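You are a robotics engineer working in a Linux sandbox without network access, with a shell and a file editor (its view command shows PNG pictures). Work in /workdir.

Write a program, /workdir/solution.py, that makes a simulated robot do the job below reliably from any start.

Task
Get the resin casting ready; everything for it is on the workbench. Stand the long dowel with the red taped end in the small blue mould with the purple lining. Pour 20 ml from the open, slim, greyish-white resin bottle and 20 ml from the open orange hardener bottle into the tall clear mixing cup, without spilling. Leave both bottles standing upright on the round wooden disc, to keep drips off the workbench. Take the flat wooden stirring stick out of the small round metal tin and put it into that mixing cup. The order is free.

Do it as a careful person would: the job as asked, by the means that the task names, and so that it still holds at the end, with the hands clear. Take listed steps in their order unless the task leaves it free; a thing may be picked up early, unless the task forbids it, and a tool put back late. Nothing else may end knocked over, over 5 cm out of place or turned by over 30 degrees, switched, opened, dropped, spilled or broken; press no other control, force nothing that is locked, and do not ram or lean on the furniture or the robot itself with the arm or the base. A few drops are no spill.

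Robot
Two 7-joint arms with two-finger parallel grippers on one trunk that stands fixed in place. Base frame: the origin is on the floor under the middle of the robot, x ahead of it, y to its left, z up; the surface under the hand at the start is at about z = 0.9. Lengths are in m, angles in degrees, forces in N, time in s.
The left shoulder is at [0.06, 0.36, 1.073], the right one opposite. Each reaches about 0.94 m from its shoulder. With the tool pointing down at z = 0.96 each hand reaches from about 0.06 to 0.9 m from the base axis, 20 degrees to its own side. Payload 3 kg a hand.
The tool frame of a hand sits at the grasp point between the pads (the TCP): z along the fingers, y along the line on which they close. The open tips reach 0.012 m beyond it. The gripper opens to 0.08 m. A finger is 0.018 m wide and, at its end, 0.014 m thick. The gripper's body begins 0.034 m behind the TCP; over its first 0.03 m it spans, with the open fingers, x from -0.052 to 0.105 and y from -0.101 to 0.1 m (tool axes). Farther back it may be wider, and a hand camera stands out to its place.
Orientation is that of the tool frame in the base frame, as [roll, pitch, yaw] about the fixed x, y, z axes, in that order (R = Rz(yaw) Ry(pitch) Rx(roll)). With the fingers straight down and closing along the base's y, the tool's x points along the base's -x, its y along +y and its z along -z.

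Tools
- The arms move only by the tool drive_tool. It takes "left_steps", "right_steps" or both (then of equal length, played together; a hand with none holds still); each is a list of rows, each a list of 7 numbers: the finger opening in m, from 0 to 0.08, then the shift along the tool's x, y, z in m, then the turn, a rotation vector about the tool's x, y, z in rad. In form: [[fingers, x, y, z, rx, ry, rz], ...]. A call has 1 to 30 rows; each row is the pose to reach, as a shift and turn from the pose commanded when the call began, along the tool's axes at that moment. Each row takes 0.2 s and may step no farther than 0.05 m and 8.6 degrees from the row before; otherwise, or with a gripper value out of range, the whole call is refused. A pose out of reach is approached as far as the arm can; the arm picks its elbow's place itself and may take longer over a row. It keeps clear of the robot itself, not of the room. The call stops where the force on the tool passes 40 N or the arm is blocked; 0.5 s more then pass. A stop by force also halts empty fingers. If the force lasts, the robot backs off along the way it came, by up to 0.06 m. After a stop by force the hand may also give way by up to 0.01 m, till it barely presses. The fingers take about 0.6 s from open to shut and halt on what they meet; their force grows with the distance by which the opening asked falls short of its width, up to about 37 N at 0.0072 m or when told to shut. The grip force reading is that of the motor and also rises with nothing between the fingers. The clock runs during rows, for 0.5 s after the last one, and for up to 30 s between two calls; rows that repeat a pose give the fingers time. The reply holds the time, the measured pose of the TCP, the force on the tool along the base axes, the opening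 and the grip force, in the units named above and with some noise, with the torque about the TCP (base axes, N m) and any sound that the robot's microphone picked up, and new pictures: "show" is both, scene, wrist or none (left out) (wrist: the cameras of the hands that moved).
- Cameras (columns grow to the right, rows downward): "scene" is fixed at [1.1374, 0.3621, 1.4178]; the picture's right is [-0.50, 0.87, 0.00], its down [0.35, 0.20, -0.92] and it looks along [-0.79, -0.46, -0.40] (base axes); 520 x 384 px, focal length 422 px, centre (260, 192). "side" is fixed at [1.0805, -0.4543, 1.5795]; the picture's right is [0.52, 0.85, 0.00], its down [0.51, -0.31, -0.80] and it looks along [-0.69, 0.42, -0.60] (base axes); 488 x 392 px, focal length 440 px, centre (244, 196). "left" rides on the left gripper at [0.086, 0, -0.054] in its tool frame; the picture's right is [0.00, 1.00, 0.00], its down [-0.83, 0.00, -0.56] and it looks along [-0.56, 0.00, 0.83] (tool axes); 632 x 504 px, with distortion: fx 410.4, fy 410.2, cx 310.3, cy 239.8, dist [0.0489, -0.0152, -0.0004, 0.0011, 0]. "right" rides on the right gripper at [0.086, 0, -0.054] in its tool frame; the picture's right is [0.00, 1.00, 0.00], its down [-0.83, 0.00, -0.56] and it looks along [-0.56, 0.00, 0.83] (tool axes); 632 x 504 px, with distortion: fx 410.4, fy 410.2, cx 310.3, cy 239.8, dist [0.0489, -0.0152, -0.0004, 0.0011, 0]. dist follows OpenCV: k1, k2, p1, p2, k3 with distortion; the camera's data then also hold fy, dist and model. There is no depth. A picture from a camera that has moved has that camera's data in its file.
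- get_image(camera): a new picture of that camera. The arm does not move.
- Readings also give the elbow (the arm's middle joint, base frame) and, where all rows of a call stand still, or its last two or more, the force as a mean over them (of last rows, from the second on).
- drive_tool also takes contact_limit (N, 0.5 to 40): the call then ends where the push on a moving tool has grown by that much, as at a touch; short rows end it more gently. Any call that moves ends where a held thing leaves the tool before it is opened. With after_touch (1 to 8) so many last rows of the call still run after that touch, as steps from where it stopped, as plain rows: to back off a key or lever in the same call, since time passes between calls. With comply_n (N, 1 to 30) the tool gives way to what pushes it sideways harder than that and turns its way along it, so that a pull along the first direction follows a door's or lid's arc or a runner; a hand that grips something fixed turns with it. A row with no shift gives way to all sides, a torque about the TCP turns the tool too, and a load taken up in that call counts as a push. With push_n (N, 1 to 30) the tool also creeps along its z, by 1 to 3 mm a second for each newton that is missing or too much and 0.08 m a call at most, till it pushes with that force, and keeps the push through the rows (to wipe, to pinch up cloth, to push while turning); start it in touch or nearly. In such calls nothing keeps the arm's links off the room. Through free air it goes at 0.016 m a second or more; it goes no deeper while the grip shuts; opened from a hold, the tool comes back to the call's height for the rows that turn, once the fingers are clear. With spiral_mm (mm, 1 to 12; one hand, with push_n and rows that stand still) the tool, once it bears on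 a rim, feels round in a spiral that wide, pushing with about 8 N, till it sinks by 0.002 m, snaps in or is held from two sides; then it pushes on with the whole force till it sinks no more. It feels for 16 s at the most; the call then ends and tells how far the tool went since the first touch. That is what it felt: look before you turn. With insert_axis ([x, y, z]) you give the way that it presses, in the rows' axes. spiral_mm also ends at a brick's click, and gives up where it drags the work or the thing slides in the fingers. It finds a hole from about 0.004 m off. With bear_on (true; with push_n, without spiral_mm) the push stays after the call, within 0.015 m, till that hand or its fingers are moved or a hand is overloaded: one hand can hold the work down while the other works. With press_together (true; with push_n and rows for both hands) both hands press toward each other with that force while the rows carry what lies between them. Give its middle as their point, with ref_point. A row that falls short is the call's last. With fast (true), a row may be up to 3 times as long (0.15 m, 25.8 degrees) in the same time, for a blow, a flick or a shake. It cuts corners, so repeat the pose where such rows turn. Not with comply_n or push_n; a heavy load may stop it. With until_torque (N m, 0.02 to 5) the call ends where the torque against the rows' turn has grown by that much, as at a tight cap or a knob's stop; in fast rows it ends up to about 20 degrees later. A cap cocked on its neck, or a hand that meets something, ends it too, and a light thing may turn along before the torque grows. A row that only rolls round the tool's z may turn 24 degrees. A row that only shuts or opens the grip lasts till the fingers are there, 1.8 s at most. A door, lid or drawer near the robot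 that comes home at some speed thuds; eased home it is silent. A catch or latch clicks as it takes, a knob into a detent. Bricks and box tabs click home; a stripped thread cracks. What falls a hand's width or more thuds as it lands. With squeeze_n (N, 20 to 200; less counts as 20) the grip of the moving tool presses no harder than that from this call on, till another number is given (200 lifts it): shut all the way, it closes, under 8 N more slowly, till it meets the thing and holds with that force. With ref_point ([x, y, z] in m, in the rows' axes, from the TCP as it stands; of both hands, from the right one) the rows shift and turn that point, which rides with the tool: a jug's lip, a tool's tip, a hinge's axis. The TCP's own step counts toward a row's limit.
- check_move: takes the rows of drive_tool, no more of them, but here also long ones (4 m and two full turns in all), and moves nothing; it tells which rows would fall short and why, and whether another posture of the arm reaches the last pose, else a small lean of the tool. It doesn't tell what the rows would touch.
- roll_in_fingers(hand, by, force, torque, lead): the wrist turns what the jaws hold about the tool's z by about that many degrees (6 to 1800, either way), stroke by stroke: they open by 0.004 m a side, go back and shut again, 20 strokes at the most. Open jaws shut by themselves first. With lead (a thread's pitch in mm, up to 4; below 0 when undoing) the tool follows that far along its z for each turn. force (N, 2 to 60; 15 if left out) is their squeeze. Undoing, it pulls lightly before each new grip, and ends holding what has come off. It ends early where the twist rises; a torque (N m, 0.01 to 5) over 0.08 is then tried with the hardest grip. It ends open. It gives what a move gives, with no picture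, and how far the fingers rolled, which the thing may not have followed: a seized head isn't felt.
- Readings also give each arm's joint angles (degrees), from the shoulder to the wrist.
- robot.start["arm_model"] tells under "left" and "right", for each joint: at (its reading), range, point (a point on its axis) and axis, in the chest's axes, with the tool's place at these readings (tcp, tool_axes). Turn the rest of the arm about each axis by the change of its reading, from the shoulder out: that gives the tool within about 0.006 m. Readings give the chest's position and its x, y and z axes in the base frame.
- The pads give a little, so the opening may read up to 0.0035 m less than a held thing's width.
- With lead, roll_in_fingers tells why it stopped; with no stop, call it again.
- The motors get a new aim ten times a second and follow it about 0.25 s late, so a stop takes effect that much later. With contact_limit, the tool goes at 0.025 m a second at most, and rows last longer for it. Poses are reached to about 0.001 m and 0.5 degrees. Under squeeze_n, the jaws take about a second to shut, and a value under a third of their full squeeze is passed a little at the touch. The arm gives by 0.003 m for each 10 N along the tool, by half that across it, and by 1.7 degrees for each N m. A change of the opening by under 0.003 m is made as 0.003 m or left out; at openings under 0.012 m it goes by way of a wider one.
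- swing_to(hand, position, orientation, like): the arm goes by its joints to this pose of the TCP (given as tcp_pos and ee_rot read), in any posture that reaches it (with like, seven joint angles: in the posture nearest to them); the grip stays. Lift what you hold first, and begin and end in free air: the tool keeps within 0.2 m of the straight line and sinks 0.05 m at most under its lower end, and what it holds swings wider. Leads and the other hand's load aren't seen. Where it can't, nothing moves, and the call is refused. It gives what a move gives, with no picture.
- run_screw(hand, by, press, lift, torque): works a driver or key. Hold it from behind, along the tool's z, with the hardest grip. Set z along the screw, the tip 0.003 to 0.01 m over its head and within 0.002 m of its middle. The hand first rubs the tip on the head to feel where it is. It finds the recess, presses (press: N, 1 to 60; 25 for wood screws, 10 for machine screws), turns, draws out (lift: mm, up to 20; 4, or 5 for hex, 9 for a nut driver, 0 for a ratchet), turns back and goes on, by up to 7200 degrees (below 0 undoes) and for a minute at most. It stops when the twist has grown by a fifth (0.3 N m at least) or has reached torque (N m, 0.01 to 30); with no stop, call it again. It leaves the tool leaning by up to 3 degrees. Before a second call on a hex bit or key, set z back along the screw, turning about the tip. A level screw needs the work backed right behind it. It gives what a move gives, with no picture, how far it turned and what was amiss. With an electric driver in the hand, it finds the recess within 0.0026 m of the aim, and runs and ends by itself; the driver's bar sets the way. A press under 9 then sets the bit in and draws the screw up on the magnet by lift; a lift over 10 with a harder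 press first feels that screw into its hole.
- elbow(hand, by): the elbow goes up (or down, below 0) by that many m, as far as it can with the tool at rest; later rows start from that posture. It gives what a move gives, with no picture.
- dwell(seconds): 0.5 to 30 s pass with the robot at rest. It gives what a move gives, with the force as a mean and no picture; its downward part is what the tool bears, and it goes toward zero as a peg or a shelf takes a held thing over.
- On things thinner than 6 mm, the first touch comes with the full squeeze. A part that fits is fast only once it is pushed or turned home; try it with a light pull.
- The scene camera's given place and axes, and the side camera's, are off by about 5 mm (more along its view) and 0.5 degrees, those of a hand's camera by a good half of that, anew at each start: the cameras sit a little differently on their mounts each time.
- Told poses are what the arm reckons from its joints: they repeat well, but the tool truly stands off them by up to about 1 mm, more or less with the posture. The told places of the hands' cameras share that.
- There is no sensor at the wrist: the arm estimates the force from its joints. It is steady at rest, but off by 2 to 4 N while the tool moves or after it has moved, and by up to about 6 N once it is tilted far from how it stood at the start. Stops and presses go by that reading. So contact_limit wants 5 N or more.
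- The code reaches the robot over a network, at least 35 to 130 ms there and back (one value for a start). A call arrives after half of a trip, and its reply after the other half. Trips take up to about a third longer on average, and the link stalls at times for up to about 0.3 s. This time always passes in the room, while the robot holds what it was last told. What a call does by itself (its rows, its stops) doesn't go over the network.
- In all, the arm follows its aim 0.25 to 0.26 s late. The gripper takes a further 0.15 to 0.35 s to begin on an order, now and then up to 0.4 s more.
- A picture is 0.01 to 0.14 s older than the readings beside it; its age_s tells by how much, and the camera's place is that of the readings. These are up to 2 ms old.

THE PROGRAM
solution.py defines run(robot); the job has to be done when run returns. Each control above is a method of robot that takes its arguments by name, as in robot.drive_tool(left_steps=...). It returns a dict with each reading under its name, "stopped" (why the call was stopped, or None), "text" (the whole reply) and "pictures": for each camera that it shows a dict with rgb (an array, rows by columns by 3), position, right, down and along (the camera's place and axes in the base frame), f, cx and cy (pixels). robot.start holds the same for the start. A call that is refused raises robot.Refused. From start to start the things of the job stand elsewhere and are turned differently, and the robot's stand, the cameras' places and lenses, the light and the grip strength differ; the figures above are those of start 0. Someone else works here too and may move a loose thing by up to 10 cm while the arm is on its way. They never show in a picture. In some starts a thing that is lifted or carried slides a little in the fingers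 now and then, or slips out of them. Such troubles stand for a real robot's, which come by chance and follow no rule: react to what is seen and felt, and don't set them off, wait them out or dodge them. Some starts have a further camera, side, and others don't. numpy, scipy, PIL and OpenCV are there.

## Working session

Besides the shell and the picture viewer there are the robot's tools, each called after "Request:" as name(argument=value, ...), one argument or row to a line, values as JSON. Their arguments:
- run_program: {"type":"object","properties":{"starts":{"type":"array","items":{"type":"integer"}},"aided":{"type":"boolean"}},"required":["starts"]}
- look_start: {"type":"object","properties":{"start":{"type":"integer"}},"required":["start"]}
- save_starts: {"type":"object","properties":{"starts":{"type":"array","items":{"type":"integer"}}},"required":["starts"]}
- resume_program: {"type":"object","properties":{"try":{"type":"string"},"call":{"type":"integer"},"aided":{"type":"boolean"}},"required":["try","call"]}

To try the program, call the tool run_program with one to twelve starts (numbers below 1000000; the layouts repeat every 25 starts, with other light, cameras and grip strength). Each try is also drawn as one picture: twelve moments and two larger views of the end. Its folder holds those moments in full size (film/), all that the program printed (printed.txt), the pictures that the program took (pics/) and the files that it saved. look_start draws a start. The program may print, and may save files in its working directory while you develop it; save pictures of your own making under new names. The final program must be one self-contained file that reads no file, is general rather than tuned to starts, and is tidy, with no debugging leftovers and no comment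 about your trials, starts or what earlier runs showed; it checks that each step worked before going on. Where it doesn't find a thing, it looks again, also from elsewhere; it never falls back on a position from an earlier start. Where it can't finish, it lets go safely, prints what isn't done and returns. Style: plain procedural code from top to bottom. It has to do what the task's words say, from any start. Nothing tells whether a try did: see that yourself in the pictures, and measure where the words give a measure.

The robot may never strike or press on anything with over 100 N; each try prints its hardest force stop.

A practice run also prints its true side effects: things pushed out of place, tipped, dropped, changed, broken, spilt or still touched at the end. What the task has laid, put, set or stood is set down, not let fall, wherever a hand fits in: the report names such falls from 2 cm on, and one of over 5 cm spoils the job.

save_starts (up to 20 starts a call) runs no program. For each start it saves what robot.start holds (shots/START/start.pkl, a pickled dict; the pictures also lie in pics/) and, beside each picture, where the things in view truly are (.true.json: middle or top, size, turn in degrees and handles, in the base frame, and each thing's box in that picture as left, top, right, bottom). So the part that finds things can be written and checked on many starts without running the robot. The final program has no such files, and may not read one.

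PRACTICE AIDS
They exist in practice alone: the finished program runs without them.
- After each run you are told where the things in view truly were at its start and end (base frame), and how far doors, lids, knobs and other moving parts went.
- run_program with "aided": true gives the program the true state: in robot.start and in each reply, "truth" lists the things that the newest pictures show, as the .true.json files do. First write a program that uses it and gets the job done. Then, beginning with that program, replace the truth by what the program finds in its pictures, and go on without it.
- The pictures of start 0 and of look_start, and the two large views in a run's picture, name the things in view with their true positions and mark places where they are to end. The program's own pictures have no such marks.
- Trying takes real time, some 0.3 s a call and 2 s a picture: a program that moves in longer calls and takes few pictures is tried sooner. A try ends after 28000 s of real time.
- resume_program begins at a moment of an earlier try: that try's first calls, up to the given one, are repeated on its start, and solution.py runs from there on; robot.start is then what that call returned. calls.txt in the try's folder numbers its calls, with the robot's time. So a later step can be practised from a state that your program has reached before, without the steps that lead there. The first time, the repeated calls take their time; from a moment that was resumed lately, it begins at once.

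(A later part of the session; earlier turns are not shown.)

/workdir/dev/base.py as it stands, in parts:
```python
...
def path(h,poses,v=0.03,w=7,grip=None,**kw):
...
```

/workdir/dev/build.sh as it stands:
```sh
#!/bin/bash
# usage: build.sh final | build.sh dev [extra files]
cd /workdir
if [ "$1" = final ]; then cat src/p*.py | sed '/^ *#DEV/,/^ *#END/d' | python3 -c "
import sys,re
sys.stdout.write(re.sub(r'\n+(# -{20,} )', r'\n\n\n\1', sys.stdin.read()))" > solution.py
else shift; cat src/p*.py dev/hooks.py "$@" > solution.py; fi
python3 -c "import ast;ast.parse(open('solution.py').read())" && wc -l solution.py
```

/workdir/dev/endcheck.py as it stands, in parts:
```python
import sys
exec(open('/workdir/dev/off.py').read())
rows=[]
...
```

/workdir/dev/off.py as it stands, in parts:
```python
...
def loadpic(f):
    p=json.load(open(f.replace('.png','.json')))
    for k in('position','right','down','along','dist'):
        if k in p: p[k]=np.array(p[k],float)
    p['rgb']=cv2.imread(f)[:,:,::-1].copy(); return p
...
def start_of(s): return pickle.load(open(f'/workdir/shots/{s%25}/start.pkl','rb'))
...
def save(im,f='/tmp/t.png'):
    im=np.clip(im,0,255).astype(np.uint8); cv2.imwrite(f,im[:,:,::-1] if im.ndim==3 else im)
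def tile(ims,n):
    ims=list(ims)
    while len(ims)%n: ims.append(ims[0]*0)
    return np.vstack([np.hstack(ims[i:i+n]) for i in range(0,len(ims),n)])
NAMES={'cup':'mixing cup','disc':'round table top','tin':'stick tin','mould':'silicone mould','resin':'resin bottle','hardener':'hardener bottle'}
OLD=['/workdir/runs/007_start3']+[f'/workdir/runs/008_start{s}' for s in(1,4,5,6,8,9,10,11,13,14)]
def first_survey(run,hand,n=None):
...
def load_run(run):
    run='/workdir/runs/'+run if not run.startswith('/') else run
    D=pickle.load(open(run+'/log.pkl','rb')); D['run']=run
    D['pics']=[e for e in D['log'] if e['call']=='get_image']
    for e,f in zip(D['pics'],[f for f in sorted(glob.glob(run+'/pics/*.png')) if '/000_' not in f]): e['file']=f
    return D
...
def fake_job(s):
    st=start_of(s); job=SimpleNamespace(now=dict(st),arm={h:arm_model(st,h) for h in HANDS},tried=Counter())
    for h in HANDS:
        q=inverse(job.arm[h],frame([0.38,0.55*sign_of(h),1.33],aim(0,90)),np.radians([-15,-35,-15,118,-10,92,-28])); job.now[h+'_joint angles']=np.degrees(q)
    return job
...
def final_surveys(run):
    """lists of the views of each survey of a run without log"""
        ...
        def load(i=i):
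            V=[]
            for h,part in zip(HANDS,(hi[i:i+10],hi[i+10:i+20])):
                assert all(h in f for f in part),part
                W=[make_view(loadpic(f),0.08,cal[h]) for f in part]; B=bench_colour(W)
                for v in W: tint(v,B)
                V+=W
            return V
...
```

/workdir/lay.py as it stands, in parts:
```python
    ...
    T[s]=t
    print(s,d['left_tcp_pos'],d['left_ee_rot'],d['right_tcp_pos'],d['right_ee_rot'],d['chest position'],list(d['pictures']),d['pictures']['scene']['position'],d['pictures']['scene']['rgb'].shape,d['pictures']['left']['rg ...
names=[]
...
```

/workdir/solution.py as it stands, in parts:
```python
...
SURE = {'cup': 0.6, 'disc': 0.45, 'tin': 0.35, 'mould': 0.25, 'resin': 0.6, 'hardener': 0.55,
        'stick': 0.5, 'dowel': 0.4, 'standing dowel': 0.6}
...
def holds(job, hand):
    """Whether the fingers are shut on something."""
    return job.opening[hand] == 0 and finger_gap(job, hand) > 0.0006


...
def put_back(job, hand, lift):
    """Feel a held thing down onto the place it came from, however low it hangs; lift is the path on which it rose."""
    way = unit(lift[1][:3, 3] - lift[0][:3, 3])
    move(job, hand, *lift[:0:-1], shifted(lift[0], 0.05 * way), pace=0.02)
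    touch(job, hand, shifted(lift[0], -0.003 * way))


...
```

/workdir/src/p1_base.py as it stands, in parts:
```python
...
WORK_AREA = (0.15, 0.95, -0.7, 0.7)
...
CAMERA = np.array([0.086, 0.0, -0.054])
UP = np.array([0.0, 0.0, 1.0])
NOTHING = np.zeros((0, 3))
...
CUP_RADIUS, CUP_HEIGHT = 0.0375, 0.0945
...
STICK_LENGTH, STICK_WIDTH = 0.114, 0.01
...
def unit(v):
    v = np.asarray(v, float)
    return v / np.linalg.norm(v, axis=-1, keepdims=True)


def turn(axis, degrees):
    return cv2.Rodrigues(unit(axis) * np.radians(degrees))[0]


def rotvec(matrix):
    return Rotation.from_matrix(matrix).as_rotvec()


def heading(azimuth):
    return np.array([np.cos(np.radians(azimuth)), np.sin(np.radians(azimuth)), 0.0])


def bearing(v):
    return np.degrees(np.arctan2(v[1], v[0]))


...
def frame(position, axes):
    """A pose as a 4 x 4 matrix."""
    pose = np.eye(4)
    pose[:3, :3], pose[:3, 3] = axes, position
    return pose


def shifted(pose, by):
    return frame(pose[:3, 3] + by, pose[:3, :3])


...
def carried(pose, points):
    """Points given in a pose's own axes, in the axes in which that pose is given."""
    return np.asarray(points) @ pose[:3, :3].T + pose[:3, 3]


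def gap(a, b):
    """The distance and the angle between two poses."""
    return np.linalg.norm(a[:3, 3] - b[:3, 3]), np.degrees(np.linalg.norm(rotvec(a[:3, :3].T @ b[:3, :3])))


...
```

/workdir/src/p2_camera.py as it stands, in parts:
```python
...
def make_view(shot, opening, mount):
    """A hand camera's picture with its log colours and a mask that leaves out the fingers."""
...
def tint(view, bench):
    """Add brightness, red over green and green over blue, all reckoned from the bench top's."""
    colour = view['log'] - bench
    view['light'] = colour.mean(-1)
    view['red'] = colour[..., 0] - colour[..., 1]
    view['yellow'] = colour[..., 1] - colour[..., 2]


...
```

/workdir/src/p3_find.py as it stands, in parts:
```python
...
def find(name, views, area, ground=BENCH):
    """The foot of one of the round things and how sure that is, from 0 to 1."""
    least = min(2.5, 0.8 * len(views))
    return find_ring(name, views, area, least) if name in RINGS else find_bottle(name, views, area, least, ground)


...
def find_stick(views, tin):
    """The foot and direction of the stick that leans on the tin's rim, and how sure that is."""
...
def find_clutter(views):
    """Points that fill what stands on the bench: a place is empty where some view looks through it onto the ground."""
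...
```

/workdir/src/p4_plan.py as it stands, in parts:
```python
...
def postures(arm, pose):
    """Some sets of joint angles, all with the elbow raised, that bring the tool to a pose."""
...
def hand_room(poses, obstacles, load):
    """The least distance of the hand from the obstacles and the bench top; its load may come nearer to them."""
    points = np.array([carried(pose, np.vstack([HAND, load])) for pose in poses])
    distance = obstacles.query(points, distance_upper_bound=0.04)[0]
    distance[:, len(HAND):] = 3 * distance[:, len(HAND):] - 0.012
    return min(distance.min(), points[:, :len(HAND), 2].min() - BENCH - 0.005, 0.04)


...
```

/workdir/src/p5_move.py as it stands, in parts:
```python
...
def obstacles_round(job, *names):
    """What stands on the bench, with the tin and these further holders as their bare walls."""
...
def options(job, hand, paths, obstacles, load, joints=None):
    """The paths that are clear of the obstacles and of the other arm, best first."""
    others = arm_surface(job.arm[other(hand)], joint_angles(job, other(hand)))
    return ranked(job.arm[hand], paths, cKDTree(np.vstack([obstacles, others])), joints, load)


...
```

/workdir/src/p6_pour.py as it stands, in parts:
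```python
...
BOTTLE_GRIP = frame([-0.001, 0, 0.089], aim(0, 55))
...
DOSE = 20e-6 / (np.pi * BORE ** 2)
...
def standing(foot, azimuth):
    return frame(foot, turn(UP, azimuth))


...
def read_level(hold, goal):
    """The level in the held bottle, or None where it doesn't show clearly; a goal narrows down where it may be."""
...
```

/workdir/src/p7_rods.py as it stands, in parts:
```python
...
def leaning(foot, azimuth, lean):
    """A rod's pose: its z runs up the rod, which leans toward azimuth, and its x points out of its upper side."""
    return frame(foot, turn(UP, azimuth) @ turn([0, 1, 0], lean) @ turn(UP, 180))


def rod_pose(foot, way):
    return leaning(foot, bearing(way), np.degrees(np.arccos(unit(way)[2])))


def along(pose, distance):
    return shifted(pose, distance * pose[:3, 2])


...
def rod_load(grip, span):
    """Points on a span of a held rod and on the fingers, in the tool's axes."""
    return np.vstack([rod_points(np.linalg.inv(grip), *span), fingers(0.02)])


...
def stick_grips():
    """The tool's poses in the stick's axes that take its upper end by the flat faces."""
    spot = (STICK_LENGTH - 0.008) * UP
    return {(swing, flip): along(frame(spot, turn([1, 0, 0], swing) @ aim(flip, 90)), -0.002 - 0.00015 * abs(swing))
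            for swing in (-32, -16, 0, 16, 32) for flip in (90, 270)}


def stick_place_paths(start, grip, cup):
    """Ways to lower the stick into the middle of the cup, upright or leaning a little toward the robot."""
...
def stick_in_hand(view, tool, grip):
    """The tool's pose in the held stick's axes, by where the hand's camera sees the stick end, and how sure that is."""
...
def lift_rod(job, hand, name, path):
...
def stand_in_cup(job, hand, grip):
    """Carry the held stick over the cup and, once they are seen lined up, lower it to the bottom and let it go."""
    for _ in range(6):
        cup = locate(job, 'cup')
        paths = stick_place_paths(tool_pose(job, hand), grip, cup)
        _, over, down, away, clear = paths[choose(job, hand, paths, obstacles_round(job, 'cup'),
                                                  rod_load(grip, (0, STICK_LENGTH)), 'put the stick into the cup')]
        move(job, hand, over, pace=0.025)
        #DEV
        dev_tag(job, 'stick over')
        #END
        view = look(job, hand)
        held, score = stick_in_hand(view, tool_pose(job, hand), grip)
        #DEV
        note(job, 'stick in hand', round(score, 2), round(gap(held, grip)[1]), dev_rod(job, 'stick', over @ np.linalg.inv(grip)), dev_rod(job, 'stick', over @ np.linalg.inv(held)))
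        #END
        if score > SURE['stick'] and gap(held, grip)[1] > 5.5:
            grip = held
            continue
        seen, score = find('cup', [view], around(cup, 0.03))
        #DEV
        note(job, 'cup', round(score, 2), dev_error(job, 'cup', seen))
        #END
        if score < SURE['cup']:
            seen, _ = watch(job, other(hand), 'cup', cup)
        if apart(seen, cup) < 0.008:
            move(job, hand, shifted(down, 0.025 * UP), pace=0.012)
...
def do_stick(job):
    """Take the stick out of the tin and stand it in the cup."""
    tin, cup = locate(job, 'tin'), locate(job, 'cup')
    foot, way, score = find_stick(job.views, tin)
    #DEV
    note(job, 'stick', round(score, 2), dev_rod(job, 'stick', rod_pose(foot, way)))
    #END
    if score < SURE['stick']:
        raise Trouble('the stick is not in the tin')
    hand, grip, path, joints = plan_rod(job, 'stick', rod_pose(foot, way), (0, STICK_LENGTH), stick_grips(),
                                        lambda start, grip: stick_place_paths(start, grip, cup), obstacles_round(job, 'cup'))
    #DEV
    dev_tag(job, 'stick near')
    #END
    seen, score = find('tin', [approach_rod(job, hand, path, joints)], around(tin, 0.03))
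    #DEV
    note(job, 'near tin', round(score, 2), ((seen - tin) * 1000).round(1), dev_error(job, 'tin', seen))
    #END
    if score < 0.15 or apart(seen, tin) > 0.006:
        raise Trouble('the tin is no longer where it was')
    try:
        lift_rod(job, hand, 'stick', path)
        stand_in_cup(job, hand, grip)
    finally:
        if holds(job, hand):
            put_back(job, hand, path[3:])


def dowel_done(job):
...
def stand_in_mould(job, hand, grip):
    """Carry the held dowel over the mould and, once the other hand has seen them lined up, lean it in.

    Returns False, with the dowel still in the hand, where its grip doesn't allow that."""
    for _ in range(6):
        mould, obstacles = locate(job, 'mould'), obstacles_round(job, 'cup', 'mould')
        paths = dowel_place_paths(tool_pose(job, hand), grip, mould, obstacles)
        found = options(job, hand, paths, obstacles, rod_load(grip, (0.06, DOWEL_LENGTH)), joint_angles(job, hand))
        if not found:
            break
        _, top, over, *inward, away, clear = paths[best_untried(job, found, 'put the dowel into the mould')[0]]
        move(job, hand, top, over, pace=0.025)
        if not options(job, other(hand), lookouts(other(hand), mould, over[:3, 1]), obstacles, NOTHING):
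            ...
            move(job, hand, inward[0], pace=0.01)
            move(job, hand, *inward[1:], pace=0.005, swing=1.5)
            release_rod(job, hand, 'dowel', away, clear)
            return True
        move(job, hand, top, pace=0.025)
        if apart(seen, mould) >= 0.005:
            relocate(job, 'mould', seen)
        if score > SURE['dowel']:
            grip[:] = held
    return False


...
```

View /tmp/end.png

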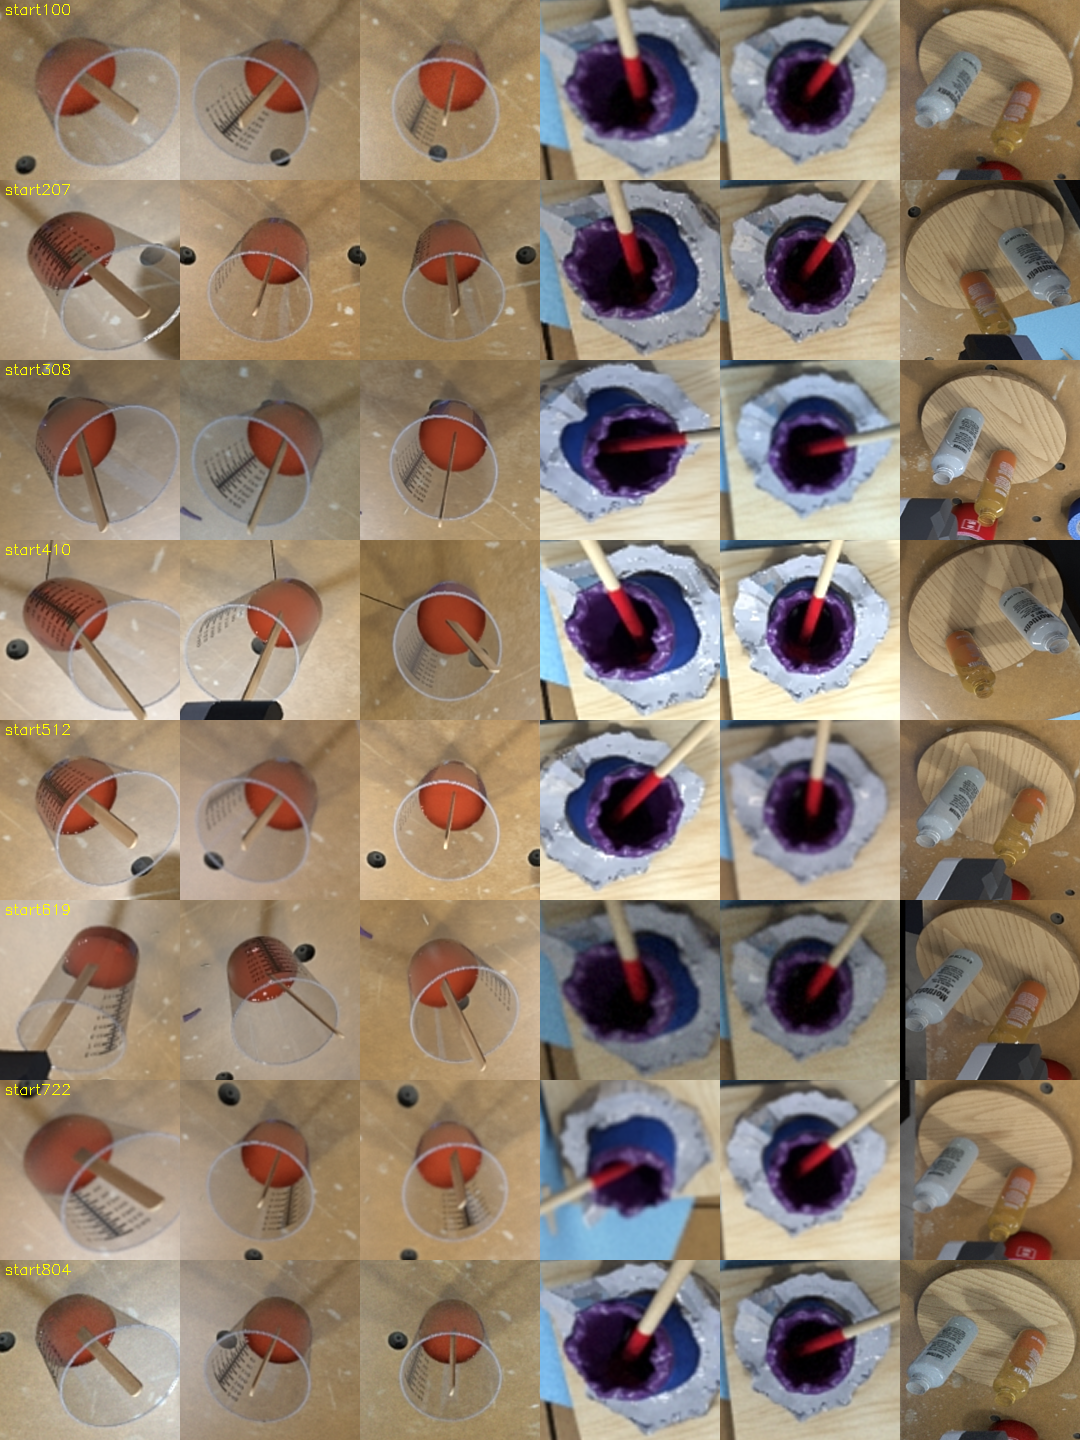

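```bash
cd /workdir; cat > /tmp/a.py <<'E'
exec(open('/workdir/dev/off.py').read())
run='/workdir/runs/027_start619'
fs=sorted(glob.glob(run+'/pics/*.png'),key=lambda f:int(os.path.basename(f).split('_')[0]))
lo=[f for f in fs if '/000_' not in f and json.load(open(f.replace('.png','.json')))['position'][2]<1.29]
for f in lo:
    j=json.load(open(f.replace('.png','.json'))); print(os.path.basename(f),np.round(j['position'],3),np.round(j['along'],2))
ims=[]
for f in lo[-12:]:
    im=cv2.resize(cv2.imread(f)[:,:,::-1].copy(),(379,302),interpolation=cv2.INTER_AREA); cv2.putText(im,os.path.basename(f),(4,14),0,0.5,(255,255,0),1); ims.append(im)
save(tile(ims,4))
E
python3 /tmp/a.py; sed -n 330,440p runs/027_start619/calls.txt | awk '{printf "%s:%s:%s ",$1,$2,substr($4,1,5)}'
```

```text
083_right.png [0.381 0.05  1.084] [ 0.81 -0.46 -0.35]
086_right.png [0.429 0.022 1.008] [ 0.81 -0.46 -0.35]
091_right.png [ 0.476 -0.005  0.984] [ 0.81 -0.46 -0.35]
098_right.png [ 0.707 -0.244  1.101] [-0.31  0.88 -0.36]
101_right.png [ 0.685 -0.183  1.14 ] [ 0.08 -0.22 -0.97]
109_right.png [ 0.708 -0.243  1.1  ] [-0.32  0.88 -0.35]
113_right.png [ 0.684 -0.178  1.139] [ 0.09 -0.26 -0.96]
120_right.png [ 0.707 -0.243  1.1  ] [-0.32  0.88 -0.35]
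123_right.png [ 0.683 -0.178  1.139] [ 0.1  -0.26 -0.96]
131_right.png [ 0.708 -0.244  1.099] [-0.32  0.88 -0.36]
135_right.png [ 0.392 -0.38   1.036] [-0.9   0.25 -0.36]
141_left.png [ 0.426 -0.047  1.169] [-0.22 -0.83 -0.51]
227_right.png [0.517 0.103 1.084] [ 0.81 -0.46 -0.35]
230_right.png [0.565 0.076 1.008] [ 0.81 -0.47 -0.36]
234_right.png [0.612 0.049 0.985] [ 0.81 -0.47 -0.36]
240_right.png [ 0.647 -0.246  1.099] [ 0.16  0.92 -0.35]
243_right.png [ 0.658 -0.19   1.14 ] [-0.02 -0.16 -0.99]
250_right.png [ 0.648 -0.247  1.1  ] [ 0.16  0.92 -0.36]
254_right.png [ 0.668 -0.249  1.099] [ 0.    0.93 -0.36]
258_right.png [ 0.689 -0.248  1.1  ] [-0.16  0.92 -0.36]
261_right.png [ 0.68 -0.19  1.14] [ 0.03 -0.16 -0.99]
268_right.png [ 0.689 -0.247  1.101] [-0.16  0.92 -0.36]
271_right.png [ 0.679 -0.188  1.14 ] [ 0.04 -0.19 -0.98]
278_right.png [ 0.69  -0.248  1.1  ] [-0.17  0.92 -0.36]
281_right.png [ 0.678 -0.186  1.141] [ 0.04 -0.2  -0.98]
288_right.png [ 0.689 -0.248  1.099] [-0.16  0.92 -0.36]
292_right.png [ 0.487 -0.406  1.036] [-0.9   0.24 -0.36]
371_left.png [0.527 0.328 1.113] [ 0.29 -0.5  -0.82]
380_left.png [ 0.738 -0.12   1.215] [-0.31 -0.02 -0.95]
458_left.png [0.588 0.337 1.112] [-0.13 -0.55 -0.82]
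467_left.png [ 0.711 -0.132  1.232] [-0.04  0.01 -1.  ]
545_right.png [0.373 0.28  1.047] [-0.36  0.05 -0.93]
555_left.png [0.603 0.459 1.17 ] [-0.42 -0.74 -0.53]
330:552.2:drive 331:553.8:drive 332:555.2:drive 333:557.4:drive 334:559.2:drive 335:565.9:drive 336:566.9:dwell 337:567.0:get_i 338:574.5:drive 339:576.0:drive 340:582.7:drive 341:584.4:drive 342:585.8:drive 343:587.4:drive 344:588.5:drive 345:590.7:drive 346:593.1:swing 347:596.1:drive 348:597.2:dwell 349:597.2:get_i 350:600.2:drive 351:601.3:dwell 352:601.4:get_i 353:603.2:drive 354:604.3:dwell 355:604.4:get_i 356:606.3:drive 357:607.4:dwell 358:607.5:get_i 359:610.3:drive 360:611.3:dwell 361:611.4:get_i 362:614.0:drive 363:615.1:dwell 364:615.1:get_i 365:616.9:drive 366:618.0:dwell 367:618.1:get_i 368:619.9:drive 369:620.9:dwell 370:621.0:get_i 371:624.2:drive 372:625.3:dwell 373:625.4:get_i 374:627.3:drive 375:628.4:dwell 376:628.5:get_i 377:630.8:swing 378:633.7:drive 379:634.8:dwell 380:634.8:get_i 381:637.8:drive 382:638.9:dwell 383:639.0:get_i 384:640.8:drive 385:641.9:dwell 386:641.9:get_i 387:643.7:drive 388:644.8:dwell 389:644.9:get_i 390:647.8:drive 391:648.8:dwell 392:648.9:get_i 393:651.5:drive 394:652.6:dwell 395:652.7:get_i 396:654.6:drive 397:655.7:dwell 398:655.7:get_i 399:657.7:drive 400:658.8:dwell 401:658.9:get_i 402:662.1:drive 403:663.1:dwell 404:663.2:get_i 405:665.0:drive 406:666.1:dwell 407:666.2:get_i 408:668.5:swing 409:680.7:swing 410:682.5:drive 411:683.5:dwell 412:683.6:get_i 413:685.4:drive 414:687.0:drive 415:688.6:drive 416:690.8:drive 417:692.8:drive 418:699.2:drive 419:700.3:dwell 420:700.3:get_i 421:703.0:drive 422:707.0:drive 423:708.5:drive 424:710.3:drive 425:711.5:drive 426:713.1:drive 427:714.3:drive 428:716.1:drive 429:720.4:swing 430:723.4:drive 431:724.5:dwell 432:724.6:get_i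 433:727.6:drive 434:728.6:dwell 435:728.7:get_i 436:730.5:drive 437:731.6:dwell 438:731.6:get_i 439:733.6:drive 440:734.6:dwell 
```

View /tmp/t.png

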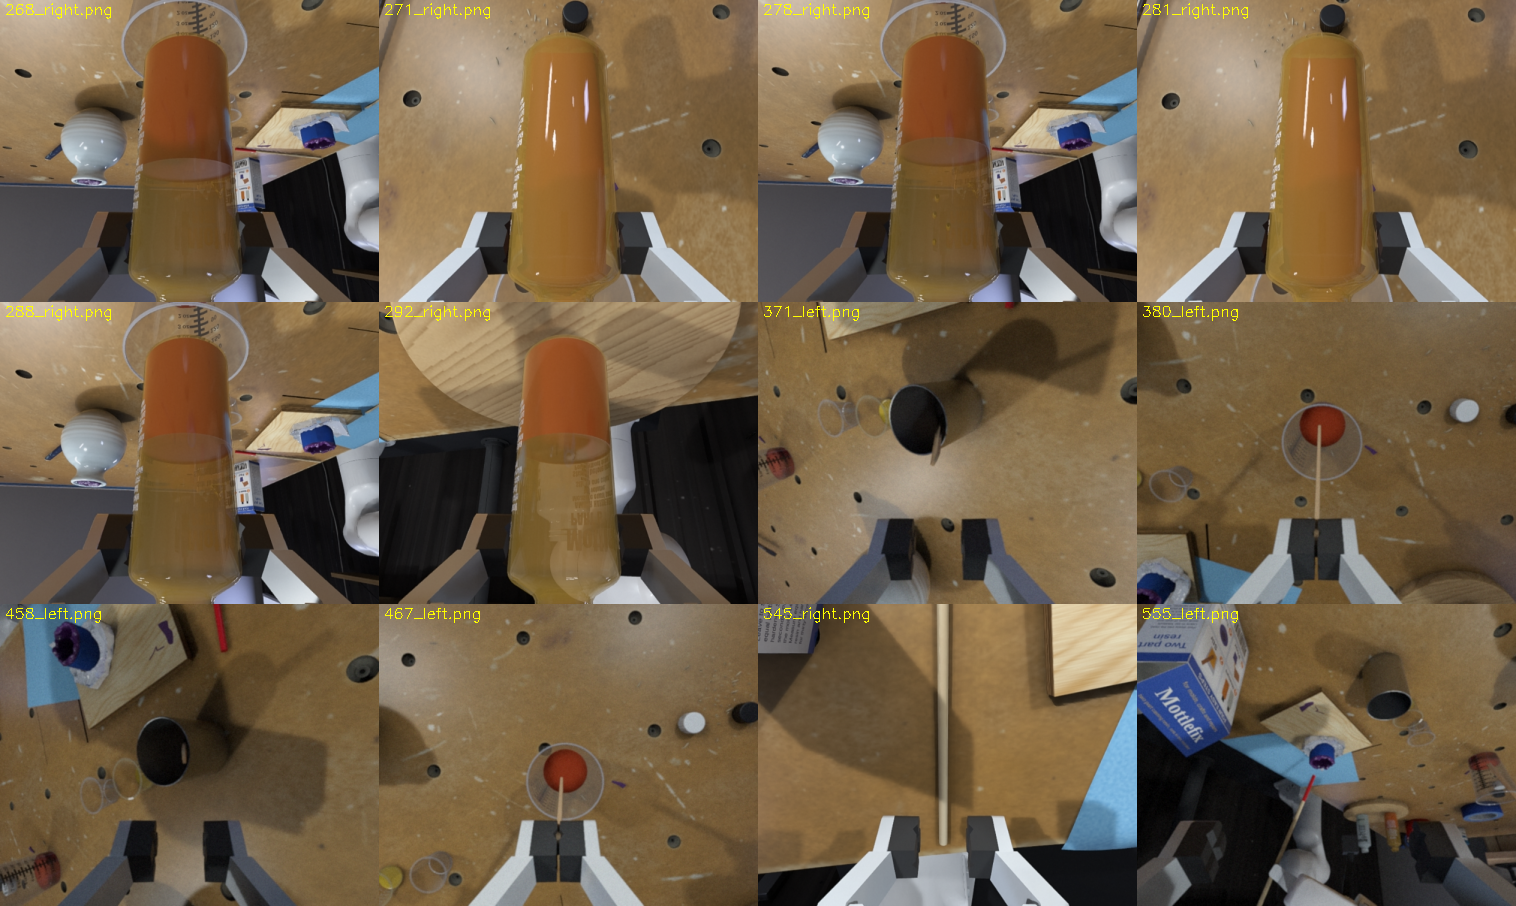

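```bash
cd /workdir; cat > dev/dips.py <<'E'
exec(open('/workdir/dev/off.py').read())
CAM=frame(CAMERA,np.array([[0,1,0],unit([-0.83,0,-0.56]),unit([-0.56,0,0.83])]).T)
st=start_of(0); p=st['pictures']['right']
T=frame(st['right_tcp_pos'],Rotation.from_euler('xyz',st['right_ee_rot'],degrees=True).as_matrix())
CAM=np.linalg.inv(T)@frame(p['position'],np.stack([p[k] for k in('right','down','along')],-1))
def tool_of(v): return frame(*v['told'])@np.linalg.inv(CAM)
if __name__=='__main__':
  out=[]
  for run in sys.argv[1:]:
    run='/workdir/runs/'+run
    V,M,B=first_survey(run,'right')
    fs=sorted(glob.glob(run+'/pics/*_right.png'),key=lambda f:int(os.path.basename(f).split('_')[0]))
    seqs=[[]]
    for f in fs:
        if '/000_' in f: continue
        j=json.load(open(f.replace('.png','.json')))
        if j['position'][2]>1.29:
            if seqs[-1]: seqs.append([])
        else: seqs[-1].append(f)
    for name,seq in zip(('resin','hardener'),seqs):
        line=[];goal=None
        for f in seq[3:]:
            v=make_view(loadpic(f),0.042,M); tint(v,B)
            bp=tool_of(v)@np.linalg.inv(BOTTLE_GRIP); tilt=np.degrees(np.arccos(min(1,bp[2,2])))
            if tilt>30: line.append(('t',tilt+4)); continue
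            if bp[2,3]<0.97: continue
            back=np.linalg.inv(bp); v['eye'],v['axes']=carried(back,v['eye']),back[:3,:3]@v['axes']
            l=read_level(SimpleNamespace(name=name,view=v),goal)
            if l is not None and goal is None: goal=l-DOSE
            line.append(('l',np.nan if l is None else 1000*l))
        print(os.path.basename(run),name[:3],'goal %.1f'%(1000*goal),' '.join(('[%.1f°]'%x if k=='t' else '%.1f'%x) for k,x in line),flush=True)
        out.append((run,name,goal,line))
  pickle.dump(out,open('/tmp/dips.pkl','wb'))
E
python3 dev/dips.py $(cd runs; ls -d 025_* 026_* 027_*)
```

```text
025_start20 res goal 47.3 63.2 [83.2°] 58.6 [85.7°] 49.0 [85.9°] 47.0
025_start20 har goal 44.5 60.4 [83.6°] 53.2 [86.6°] 47.2 [86.5°] 46.2 [87.2°] 45.4 [86.9°] 44.4
025_start21 res goal 37.9 53.8 [85.8°] nan nan [78.0°] 36.6 [78.8°] nan [79.4°] 32.2
025_start21 har goal 52.7 68.6 [81.4°] 62.8 [84.2°] 54.8 [84.4°] 54.4 [84.6°] 51.6
025_start22 res goal 46.7 62.6 [83.2°] 55.4 [85.8°] 47.8 [86.0°] 46.2
025_start22 har goal 36.1 52.0 [86.3°] 46.0 [88.1°] 38.8 [88.8°] 37.6 [88.7°] 36.4
025_start23 res goal 46.9 62.8 [82.9°] 56.8 56.6 [79.2°] 53.2 [80.6°] 47.8 [81.0°] 45.0
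025_start23 har goal 41.1 57.0 [84.7°] 52.4 [87.2°] 43.6 [87.8°] 40.6
025_start24 res goal 41.9 57.8 [84.4°] 51.2 [86.7°] 43.2 [87.4°] 42.4
025_start24 har goal 41.3 57.2 [84.8°] 50.8 [86.8°] 43.6 [87.3°] 41.8
026_start123 res goal 42.7 58.6 [84.6°] 52.2 [86.6°] 44.8 [87.1°] 42.0
026_start123 har goal 39.9 55.8 [85.2°] 47.2 [87.2°] 41.0 [87.5°] 39.4
026_start127 res goal 46.7 62.6 [83.3°] 58.2 [85.6°] 48.4 [86.2°] 45.4
026_start127 har goal 40.9 56.8 [84.9°] 51.2 [87.7°] 44.0 [88.0°] 40.4
026_start128 res goal 54.3 70.2 [81.2°] 63.6 [83.0°] 56.6 [83.9°] 55.6 [83.8°] 53.2
026_start128 har goal 49.3 65.2 [82.2°] 58.2 [84.6°] 52.8 [85.3°] 49.0
026_start130 res goal 47.1 63.0 [82.9°] 56.6 [85.1°] 49.0 [85.4°] 46.0
026_start130 har goal 37.3 53.2 [85.9°] 48.0 [88.2°] 39.2 [89.2°] 38.4 [89.0°] 37.4
026_start134 res goal 46.7 62.6 [83.5°] 55.8 [85.1°] 49.2 [85.7°] 48.0 [85.4°] 46.8
026_start134 har goal 46.3 62.2 [83.7°] 56.2 56.4 [84.2°] 51.4 [85.6°] 46.8
026_start138 res goal 54.3 70.2 [80.7°] 67.0 [83.5°] 57.2 [83.9°] 55.6 [84.4°] 53.4
026_start138 har goal 36.3 52.2 [86.1°] 45.8 [88.4°] 37.8 [88.8°] 35.8
026_start140 res goal 49.9 65.8 [82.1°] 60.2 [85.1°] 51.4 [85.1°] 50.0
026_start140 har goal 51.9 67.8 [81.5°] 61.6 [83.8°] 54.2 [84.3°] 50.6
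026_start142 res goal 38.7 54.6 [85.5°] 49.2 [87.9°] 40.6 [88.7°] 38.4
026_start142 har goal 46.7 62.6 [83.2°] 56.0 [85.5°] 48.0 [86.0°] 46.2
027_start100 res goal 39.9 55.8 [85.1°] 50.0 [87.4°] 42.6 [87.7°] 40.2
027_start100 har goal 52.9 68.8 [81.2°] 63.2 [83.9°] 56.0 [84.5°] 51.6
027_start207 res goal 38.5 54.4 [85.8°] 47.2 [87.8°] 40.6 [88.1°] 37.6
027_start207 har goal 36.9 52.8 [86.3°] 48.0 [88.9°] 39.8 [89.3°] 38.0 [89.6°] 35.6
027_start308 res goal 50.7 66.6 [81.6°] 61.6 [84.1°] 53.0 [85.2°] 51.0
027_start308 har goal 37.9 53.8 [86.0°] 48.0 [88.3°] 40.8 [88.7°] 38.6 [89.1°] 38.6
027_start410 res goal 42.3 58.2 [84.8°] 53.0 [87.1°] 44.6 [87.5°] 41.8
027_start410 har goal 39.1 55.0 [85.5°] 46.8 [88.0°] 42.2 nan 42.6 [87.4°] 42.2 [88.5°] nan 39.6
027_start512 res goal 46.1 62.0 [83.5°] 59.2 [86.3°] 47.6 [87.0°] 45.4
027_start512 har goal 33.5 49.4 [87.2°] 43.0 [89.6°] 34.8 [90.5°] 32.2
027_start619 res goal 34.1 50.0 [87.0°] 43.0 [89.1°] 36.0 [89.7°] 34.8
027_start619 har goal 48.5 64.4 [82.8°] 59.4 59.4 59.4 [82.9°] 59.2 [84.5°] 50.8 [85.2°] 48.4
027_start722 res goal 52.7 68.6 68.6 [80.4°] 62.8 [82.9°] 55.0 [83.6°] 53.0
027_start722 har goal 41.7 57.6 58.0 57.8 [83.8°] 53.0 [86.4°] 43.6 [86.9°] 42.8
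027_start804 res goal 56.5 72.4 [80.3°] 69.0 [83.2°] 59.0 [83.5°] 56.4
027_start804 har goal 42.1 58.0 [84.5°] 51.4 [86.6°] 43.4 [87.1°] 42.8
```

```bash
cd /workdir; cat > /tmp/a.py <<'E'
__name__='x'
exec(open('/workdir/dev/dips.py').read())
run='/workdir/runs/027_start619'
S=final_surveys('027_start619'); print(len(S))
V,M,B=first_survey(run,'left')
for k,(near,over) in zip((2,3),(('371','380'),('458','467'))):
    W=S[k](); tin=find('tin',W,WORK_AREA)[0]; cup=find('cup',W,WORK_AREA)[0]
    foot,way,sc=find_stick(W,tin); rod=rod_pose(foot,way)
    print('stick',foot-tin,way,sc)
    v=make_view(loadpic(f'{run}/pics/{near}_left.png'),0.02,M); tint(v,B)
    grasp=along(tool_of(v),0.06)
    key=min(stick_grips(),key=lambda k:gap(rod@stick_grips()[k],grasp)[1]); grip=stick_grips()[key]; print(key,gap(rod@grip,grasp))
    v=make_view(loadpic(f'{run}/pics/{over}_left.png'),0.0015,M); tint(v,B)
    held,score=stick_in_hand(v,tool_of(v),grip)
    print('in hand',gap(held,grip),score,'stick axis',(tool_of(v)@np.linalg.inv(held))[:3,2:].T, 'planned',(tool_of(v)@np.linalg.inv(grip))[:3,2:].T)
    pickle.dump((tool_of(v),grip,held,cup,tin,find_clutter(W)),open(f'/tmp/stick{k}.pkl','wb'))
E
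python3 /tmp/a.py; grep -n "def put_back" -A8 src/p5_move.py
```

```text
6
stick [ 0.0101 -0.0179  0.003 ] [0.0221 0.5071 0.8616] 0.7225708934995864
(-16, 90) (np.float64(0.0004793804995937816), np.float64(0.25757201839775845))
in hand (np.float64(1.2743135077365934e-16), np.float64(12.000000000000005)) 0.9107929468154907 stick axis [[-0.2118 -0.0205  0.977 ]
 [ 0.695  -0.1235  1.0313]] planned [[-0.0048 -0.0023  0.9998]
 [ 0.6722 -0.1255  1.0286]]
stick [-0.0092 -0.0225  0.003 ] [0.175  0.5387 0.8241] 0.7607652347276707
(-32, 90) (np.float64(0.0011474448811275404), np.float64(0.30151640324808876))
in hand (np.float64(3.5730671761682146e-17), np.float64(4.000000000000001)) 0.752472996711731 stick axis [[-0.072   0.0123  0.9973]
 [ 0.6785 -0.1262  1.0296]] planned [[-0.0034 -0.0002  0.9999]
 [ 0.6708 -0.1248  1.029 ]]
242:def put_back(job, hand, lift):
243-    """Feel a held thing down onto the place it came from, however low it hangs; lift is the path on which it rose."""
244-    way = unit(lift[1][:3, 3] - lift[0][:3, 3])
245-    move(job, hand, *lift[:0:-1], shifted(lift[0], 0.05 * way), pace=0.02)
246-    touch(job, hand, shifted(lift[0], -0.003 * way))
247-
248-
249-def let_go(job):
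250-    """Open the fingers a little and take both hands out of the way."""
```

```bash
cd /workdir; cat > /tmp/a.py <<'E'
exec(open('/workdir/dev/off.py').read())
tool,grip,held,cup,tin,clutter=pickle.load(open('/tmp/stick2.pkl','rb'))
job=fake_job(0); job.clutter=clutter; job.rods={}; job.found={'cup':cup,'tin':tin}
obs=obstacles_round(job,'cup')
def paths_for(start,grip,leans):
    paths={}
    for spin,lean in product(range(0,360,15),leans):
        way=unit(-cup*[1,1,0])
        down=leaning(cup+0.004*UP-0.0005*lean*way,bearing(-cup),lean)@standing(np.zeros(3),spin)@grip
        over,away=shifted(down,(CUP_HEIGHT+0.03)*UP),along(down,-0.05)
        paths[spin,lean]=[start,over,down,away,shifted(away,0.05*UP)]
    return paths
for q in postures(job.arm['left'],tool):
    print(np.degrees(q).round())
    for name,g in (('planned',grip),('held',held)):
        f=options(job,'left',paths_for(tool,g,(0,10,20)),obs,rod_load(g,(0,STICK_LENGTH)),q)
        print(' ',name,Counter(k[1] for _,k,_ in f),[(round(m,2),k) for m,k,_ in f[:4]])
        f=options(job,'left',stick_place_paths(tool,g,cup),obs,rod_load(g,(0,STICK_LENGTH)),q)
        print('  now',name,Counter(k[1] for _,k,_ in f),[(round(m,2),k) for m,k,_ in f[:4]])
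E
python3 /tmp/a.py
```

```text
[  54.   41.  -23.   55.    4.   74. -138.]
  planned Counter({0: 6, 10: 2}) [(np.float64(0.59), (75, 0)), (np.float64(0.59), (90, 0)), (np.float64(0.56), (105, 0)), (np.float64(0.53), (60, 0))]
  now planned Counter({0: 6}) [(np.float64(0.59), (75, 0)), (np.float64(0.59), (90, 0)), (np.float64(0.56), (105, 0)), (np.float64(0.53), (60, 0))]
  held Counter({10: 2}) [(np.float64(0.26), (90, 10)), (np.float64(0.19), (105, 10))]
  now held Counter() []
[  30.   41.   21.   54.  -27.   77. -127.]
  planned Counter({0: 7, 10: 2}) [(np.float64(0.59), (60, 0)), (np.float64(0.58), (75, 0)), (np.float64(0.58), (90, 0)), (np.float64(0.55), (105, 0))]
  now planned Counter({0: 7}) [(np.float64(0.59), (60, 0)), (np.float64(0.58), (75, 0)), (np.float64(0.58), (90, 0)), (np.float64(0.55), (105, 0))]
  held Counter({10: 2}) [(np.float64(0.26), (90, 10)), (np.float64(0.19), (105, 10))]
  now held Counter() []
[  18.   47.   48.   52.  -47.   83. -121.]
  planned Counter({0: 7, 10: 2}) [(np.float64(0.58), (60, 0)), (np.float64(0.57), (45, 0)), (np.float64(0.57), (75, 0)), (np.float64(0.57), (90, 0))]
  now planned Counter({0: 7}) [(np.float64(0.58), (60, 0)), (np.float64(0.57), (45, 0)), (np.float64(0.57), (75, 0)), (np.float64(0.57), (90, 0))]
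  held Counter({10: 2}) [(np.float64(0.26), (90, 10)), (np.float64(0.19), (105, 10))]
  now held Counter() []
```

```bash
cd /workdir; cat > /tmp/a.py <<'E'
exec(open('/workdir/dev/off.py').read())
tool,grip,held,cup,tin,clutter=pickle.load(open('/tmp/stick2.pkl','rb'))
job=fake_job(0); job.clutter=clutter; job.rods={}; job.found={'cup':cup,'tin':tin}
obs=obstacles_round(job,'cup')
def paths_for(start,grip):
    paths={}
    for spin,azimuth in product(range(0,360,20),(None,0,90,180,270)):
        lean=0 if azimuth is None else 12; a=azimuth or 0
        down=leaning(cup+0.004*UP-0.0005*lean*heading(a),a,lean)@standing(np.zeros(3),spin)@grip
        over,away=shifted(down,(CUP_HEIGHT+0.03)*UP),along(down,-0.05)
        paths[spin,azimuth]=[start,over,down,away,shifted(away,0.05*UP)]
    return paths
q=postures(job.arm['left'],tool)[1]
tree=cKDTree(obs)
for turned in (-24,-12,0,12,18,24,30):
    s=np.sign(rotvec(np.linalg.inv(grip)[:3,:3]@held[:3,:3])[1])
    g=grip@frame([0,0,0],turn([0,1,0],s*turned))
    t=time.time(); P=paths_for(tool,g)
    f=options(job,'left',P,obs,rod_load(g,(0,STICK_LENGTH)),q)
    print(turned,Counter(k[1] for _,k,_ in f),[(round(float(m),2),k) for m,k,_ in f[:4]],round(time.time()-t,1))
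    P=stick_place_paths(tool,g,cup)
    f=options(job,'left',P,obs,rod_load(g,(0,STICK_LENGTH)),q)
    print('   now',Counter(k[1] for _,k,_ in f),[(round(float(m),2),k) for m,k,_ in f[:4]], 'room',[round(hand_room([p],tree,rod_load(g,(0,STICK_LENGTH))),3) for p in P[90,0]], round(hand_room([P[90,0][2]],tree,NOTHING),3))
E
python3 /tmp/a.py
```

```text
-24 Counter({0: 2, None: 1}) [(0.34, (260, 0)), (0.33, (280, 0)), (0.19, (220, None))] 0.4
   now Counter({0: 2}) [(0.22, (135, 0)), (0.2, (120, 0))] room [0.04, 0.04, np.float64(0.03), np.float64(0.005), np.float64(0.006)] 0.03
-12 Counter({None: 5, 0: 3, 270: 1}) [(0.66, (260, None)), (0.63, (240, None)), (0.62, (280, None)), (0.57, (220, None))] 0.7
   now Counter({0: 7}) [(0.68, (105, 0)), (0.66, (90, 0)), (0.64, (75, 0)), (0.63, (60, 0))] room [0.04, 0.04, np.float64(0.03), np.float64(0.03), np.float64(0.032)] 0.038
0 Counter({None: 5}) [(0.59, (240, None)), (0.58, (260, None)), (0.56, (220, None)), (0.52, (280, None))] 0.5
   now Counter({0: 7}) [(0.59, (60, 0)), (0.58, (75, 0)), (0.58, (90, 0)), (0.55, (105, 0))] room [0.04, 0.04, np.float64(0.03), 0.04, 0.04] 0.04
12 Counter() [] 0.5
   now Counter() [] room [0.04, 0.04, np.float64(0.029), 0.04, 0.04] 0.04
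18 Counter({90: 2}) [(0.15, (260, 90)), (0.11, (280, 90))] 0.5
   now Counter({10: 2}) [(0.18, (75, 10)), (0.17, (135, 10))] room [0.04, 0.04, np.float64(0.03), 0.04, 0.04] 0.04
24 Counter({90: 2}) [(0.15, (260, 90)), (0.15, (280, 90))] 0.5
   now Counter({10: 1}) [(0.18, (270, 10))] room [0.04, 0.04, np.float64(0.03), 0.04, 0.04] 0.04
30 Counter({None: 4, 180: 2, 90: 2}) [(0.5, (80, None)), (0.46, (60, None)), (0.4, (40, None)), (0.26, (20, None))] 0.7
   now Counter({0: 6, 10: 1}) [(0.49, (270, 0)), (0.49, (285, 0)), (0.47, (255, 0)), (0.43, (240, 0))] room [0.04, 0.04, np.float64(0.031), 0.04, 0.04] 0.04
```

```bash
cd /workdir; python3 - <<'E'
p='src/p7_rods.py'; s=open(p).read()
a="""        if score > SURE['stick'] and gap(held, grip)[1] > 5.5:
            grip = held
"""
assert s.count(a)==1
s=s.replace(a,a.replace("grip = held","grip[:] = held"))
a='''    """Carry the held stick over the cup and, once they are seen lined up, lower it to the bottom and let it go."""
'''
assert s.count(a)==1
s=s.replace(a,'''    """Carry the held stick over the cup and, once they are seen lined up, lower it to the bottom and let it go.

    Where the stick has turned in the fingers, grip is changed to suit."""
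''')
a="""    try:
        lift_rod(job, hand, 'stick', path)
        stand_in_cup(job, hand, grip)
    finally:
        if holds(job, hand):
            put_back(job, hand, path[3:])
"""
assert s.count(a)==1
s=s.replace(a,"""    lower_part = carried(np.linalg.inv(grip), 0.03 * UP)
    try:
        lift_rod(job, hand, 'stick', path)
        stand_in_cup(job, hand, grip)
    finally:
        if holds(job, hand):
            make_up = frame(lower_part - carried(np.linalg.inv(grip), 0.03 * UP), np.eye(3))
            put_back(job, hand, [pose @ make_up for pose in path[3:]])
""")
a='''    """Take the stick out of the tin and stand it in the cup."""
'''
assert s.count(a)==1
s=s.replace(a,'''    """Take the stick out of the tin and stand it in the cup; failing that, bring its lower part back to where it was."""
''')
a='''    Returns False, with the dowel still in the hand, where its grip doesn't allow that."""
'''
assert s.count(a)==1
s=s.replace(a,'''    Where the dowel has slid in the fingers, grip is changed to suit.
    Returns False, with the dowel still in the hand, where its grip doesn't allow that."""
''')
open(p,'w').write(s)
E
dev/build.sh final; diff solution.py dev/final_v3.py; cp solution.py dev/final_v4.py; cat dev/x5.py | head -40; grep -n "def watch" -A22 solution.py
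```

```text
1640 solution.py
1477,1479c1477
<     """Carry the held stick over the cup and, once they are seen lined up, lower it to the bottom and let it go.
< 
<     Where the stick has turned in the fingers, grip is changed to suit."""
---
>     """Carry the held stick over the cup and, once they are seen lined up, lower it to the bottom and let it go."""
1489c1487
<             grip[:] = held
---
>             grip = held
1503c1501
<     """Take the stick out of the tin and stand it in the cup; failing that, bring its lower part back to where it was."""
---
>     """Take the stick out of the tin and stand it in the cup."""
1513d1510
<     lower_part = carried(np.linalg.inv(grip), 0.03 * UP)
1519,1520c1516
<             make_up = frame(lower_part - carried(np.linalg.inv(grip), 0.03 * UP), np.eye(3))
<             put_back(job, hand, [pose @ make_up for pose in path[3:]])
---
>             put_back(job, hand, path[3:])
1536d1531
<     Where the dowel has slid in the fingers, grip is changed to suit.

# emulate slips at lift-off in the starts whose resin bottle stands at these x
_move = move
SLIPS = {518: [('bottle', 0.022), None, ('bottle', 0.06), None, ('rod', 0.03), None, ('rod', 0.03)],
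         461: [('bottle', 0.028), None, None, ('rod', 0.055), None, ('rod', 0.06)]}
STATE = {'armed': False, 'n': 0}
_set_fingers = set_fingers
def set_fingers(job, hand, opening):
    _set_fingers(job, hand, opening)
    STATE['armed'] = opening == 0
    STATE.setdefault('key', round(1000 * job.robot.log[0]['truth'][[o['name'] for o in job.robot.log[0]['truth']].index('resin bottle')]['centre'][0]))
def move(job, hand, *path, **kw):
    if STATE['armed']:
        STATE['armed'] = False
        seq = SLIPS.get(STATE['key'], [])
        what = seq[STATE['n']] if STATE['n'] < len(seq) else None
        STATE['n'] += 1
        if what:
            here = tool_pose(job, hand); way = unit(path[0][:3, 3] - here[:3, 3])
            if what[0] == 'bottle':
                _set_fingers(job, hand, 0.05); _move(job, hand, shifted(here, what[1] * way)); _set_fingers(job, hand, 0)
            else:
                _move(job, hand, shifted(here, what[1] * way), pace=0.012); _set_fingers(job, hand, 0.015); _set_fingers(job, hand, 0)
            print('FAKE slip', what, finger_gap(job, hand))
            raise Trouble('faked slip')
    return _move(job, hand, *path, **kw)
930:def watch(job, hand, name, place, facing=None):
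931-    """Have a free hand find a thing near a place, from up to three lookouts; returns its foot and the view."""
932-    paths = lookouts(hand, place, facing)
933-    for _ in range(3):
934-        key, joints = best_untried(job, options(job, hand, paths, obstacles_round(job, 'cup'), NOTHING), f'look at the {name}')
935-        high, pose = paths[key]
936-        paths = {further: path for further, path in paths.items() if abs(further[0] - key[0]) > 20}
937-        job.opening[hand] = 0.08
938-        swing_to(job, hand, high, joints)
939-        move(job, hand, pose)
940-        view = look(job, hand)
941-        park(job, hand)
942-        foot, score = find(name, [view], around(place, 0.12))
943-        if score > SURE[name]:
944-            return foot, view
945-    raise Trouble(f'the {name} is no longer near its place')
946-
947-
948-def put_back(job, hand, lift):
949-    """Feel a held thing down onto the place it came from, however low it hangs; lift is the path on which it rose."""
950-    way = unit(lift[1][:3, 3] - lift[0][:3, 3])
951-    move(job, hand, *lift[:0:-1], shifted(lift[0], 0.05 * way), pace=0.02)
952-    touch(job, hand, shifted(lift[0], -0.003 * way))
```

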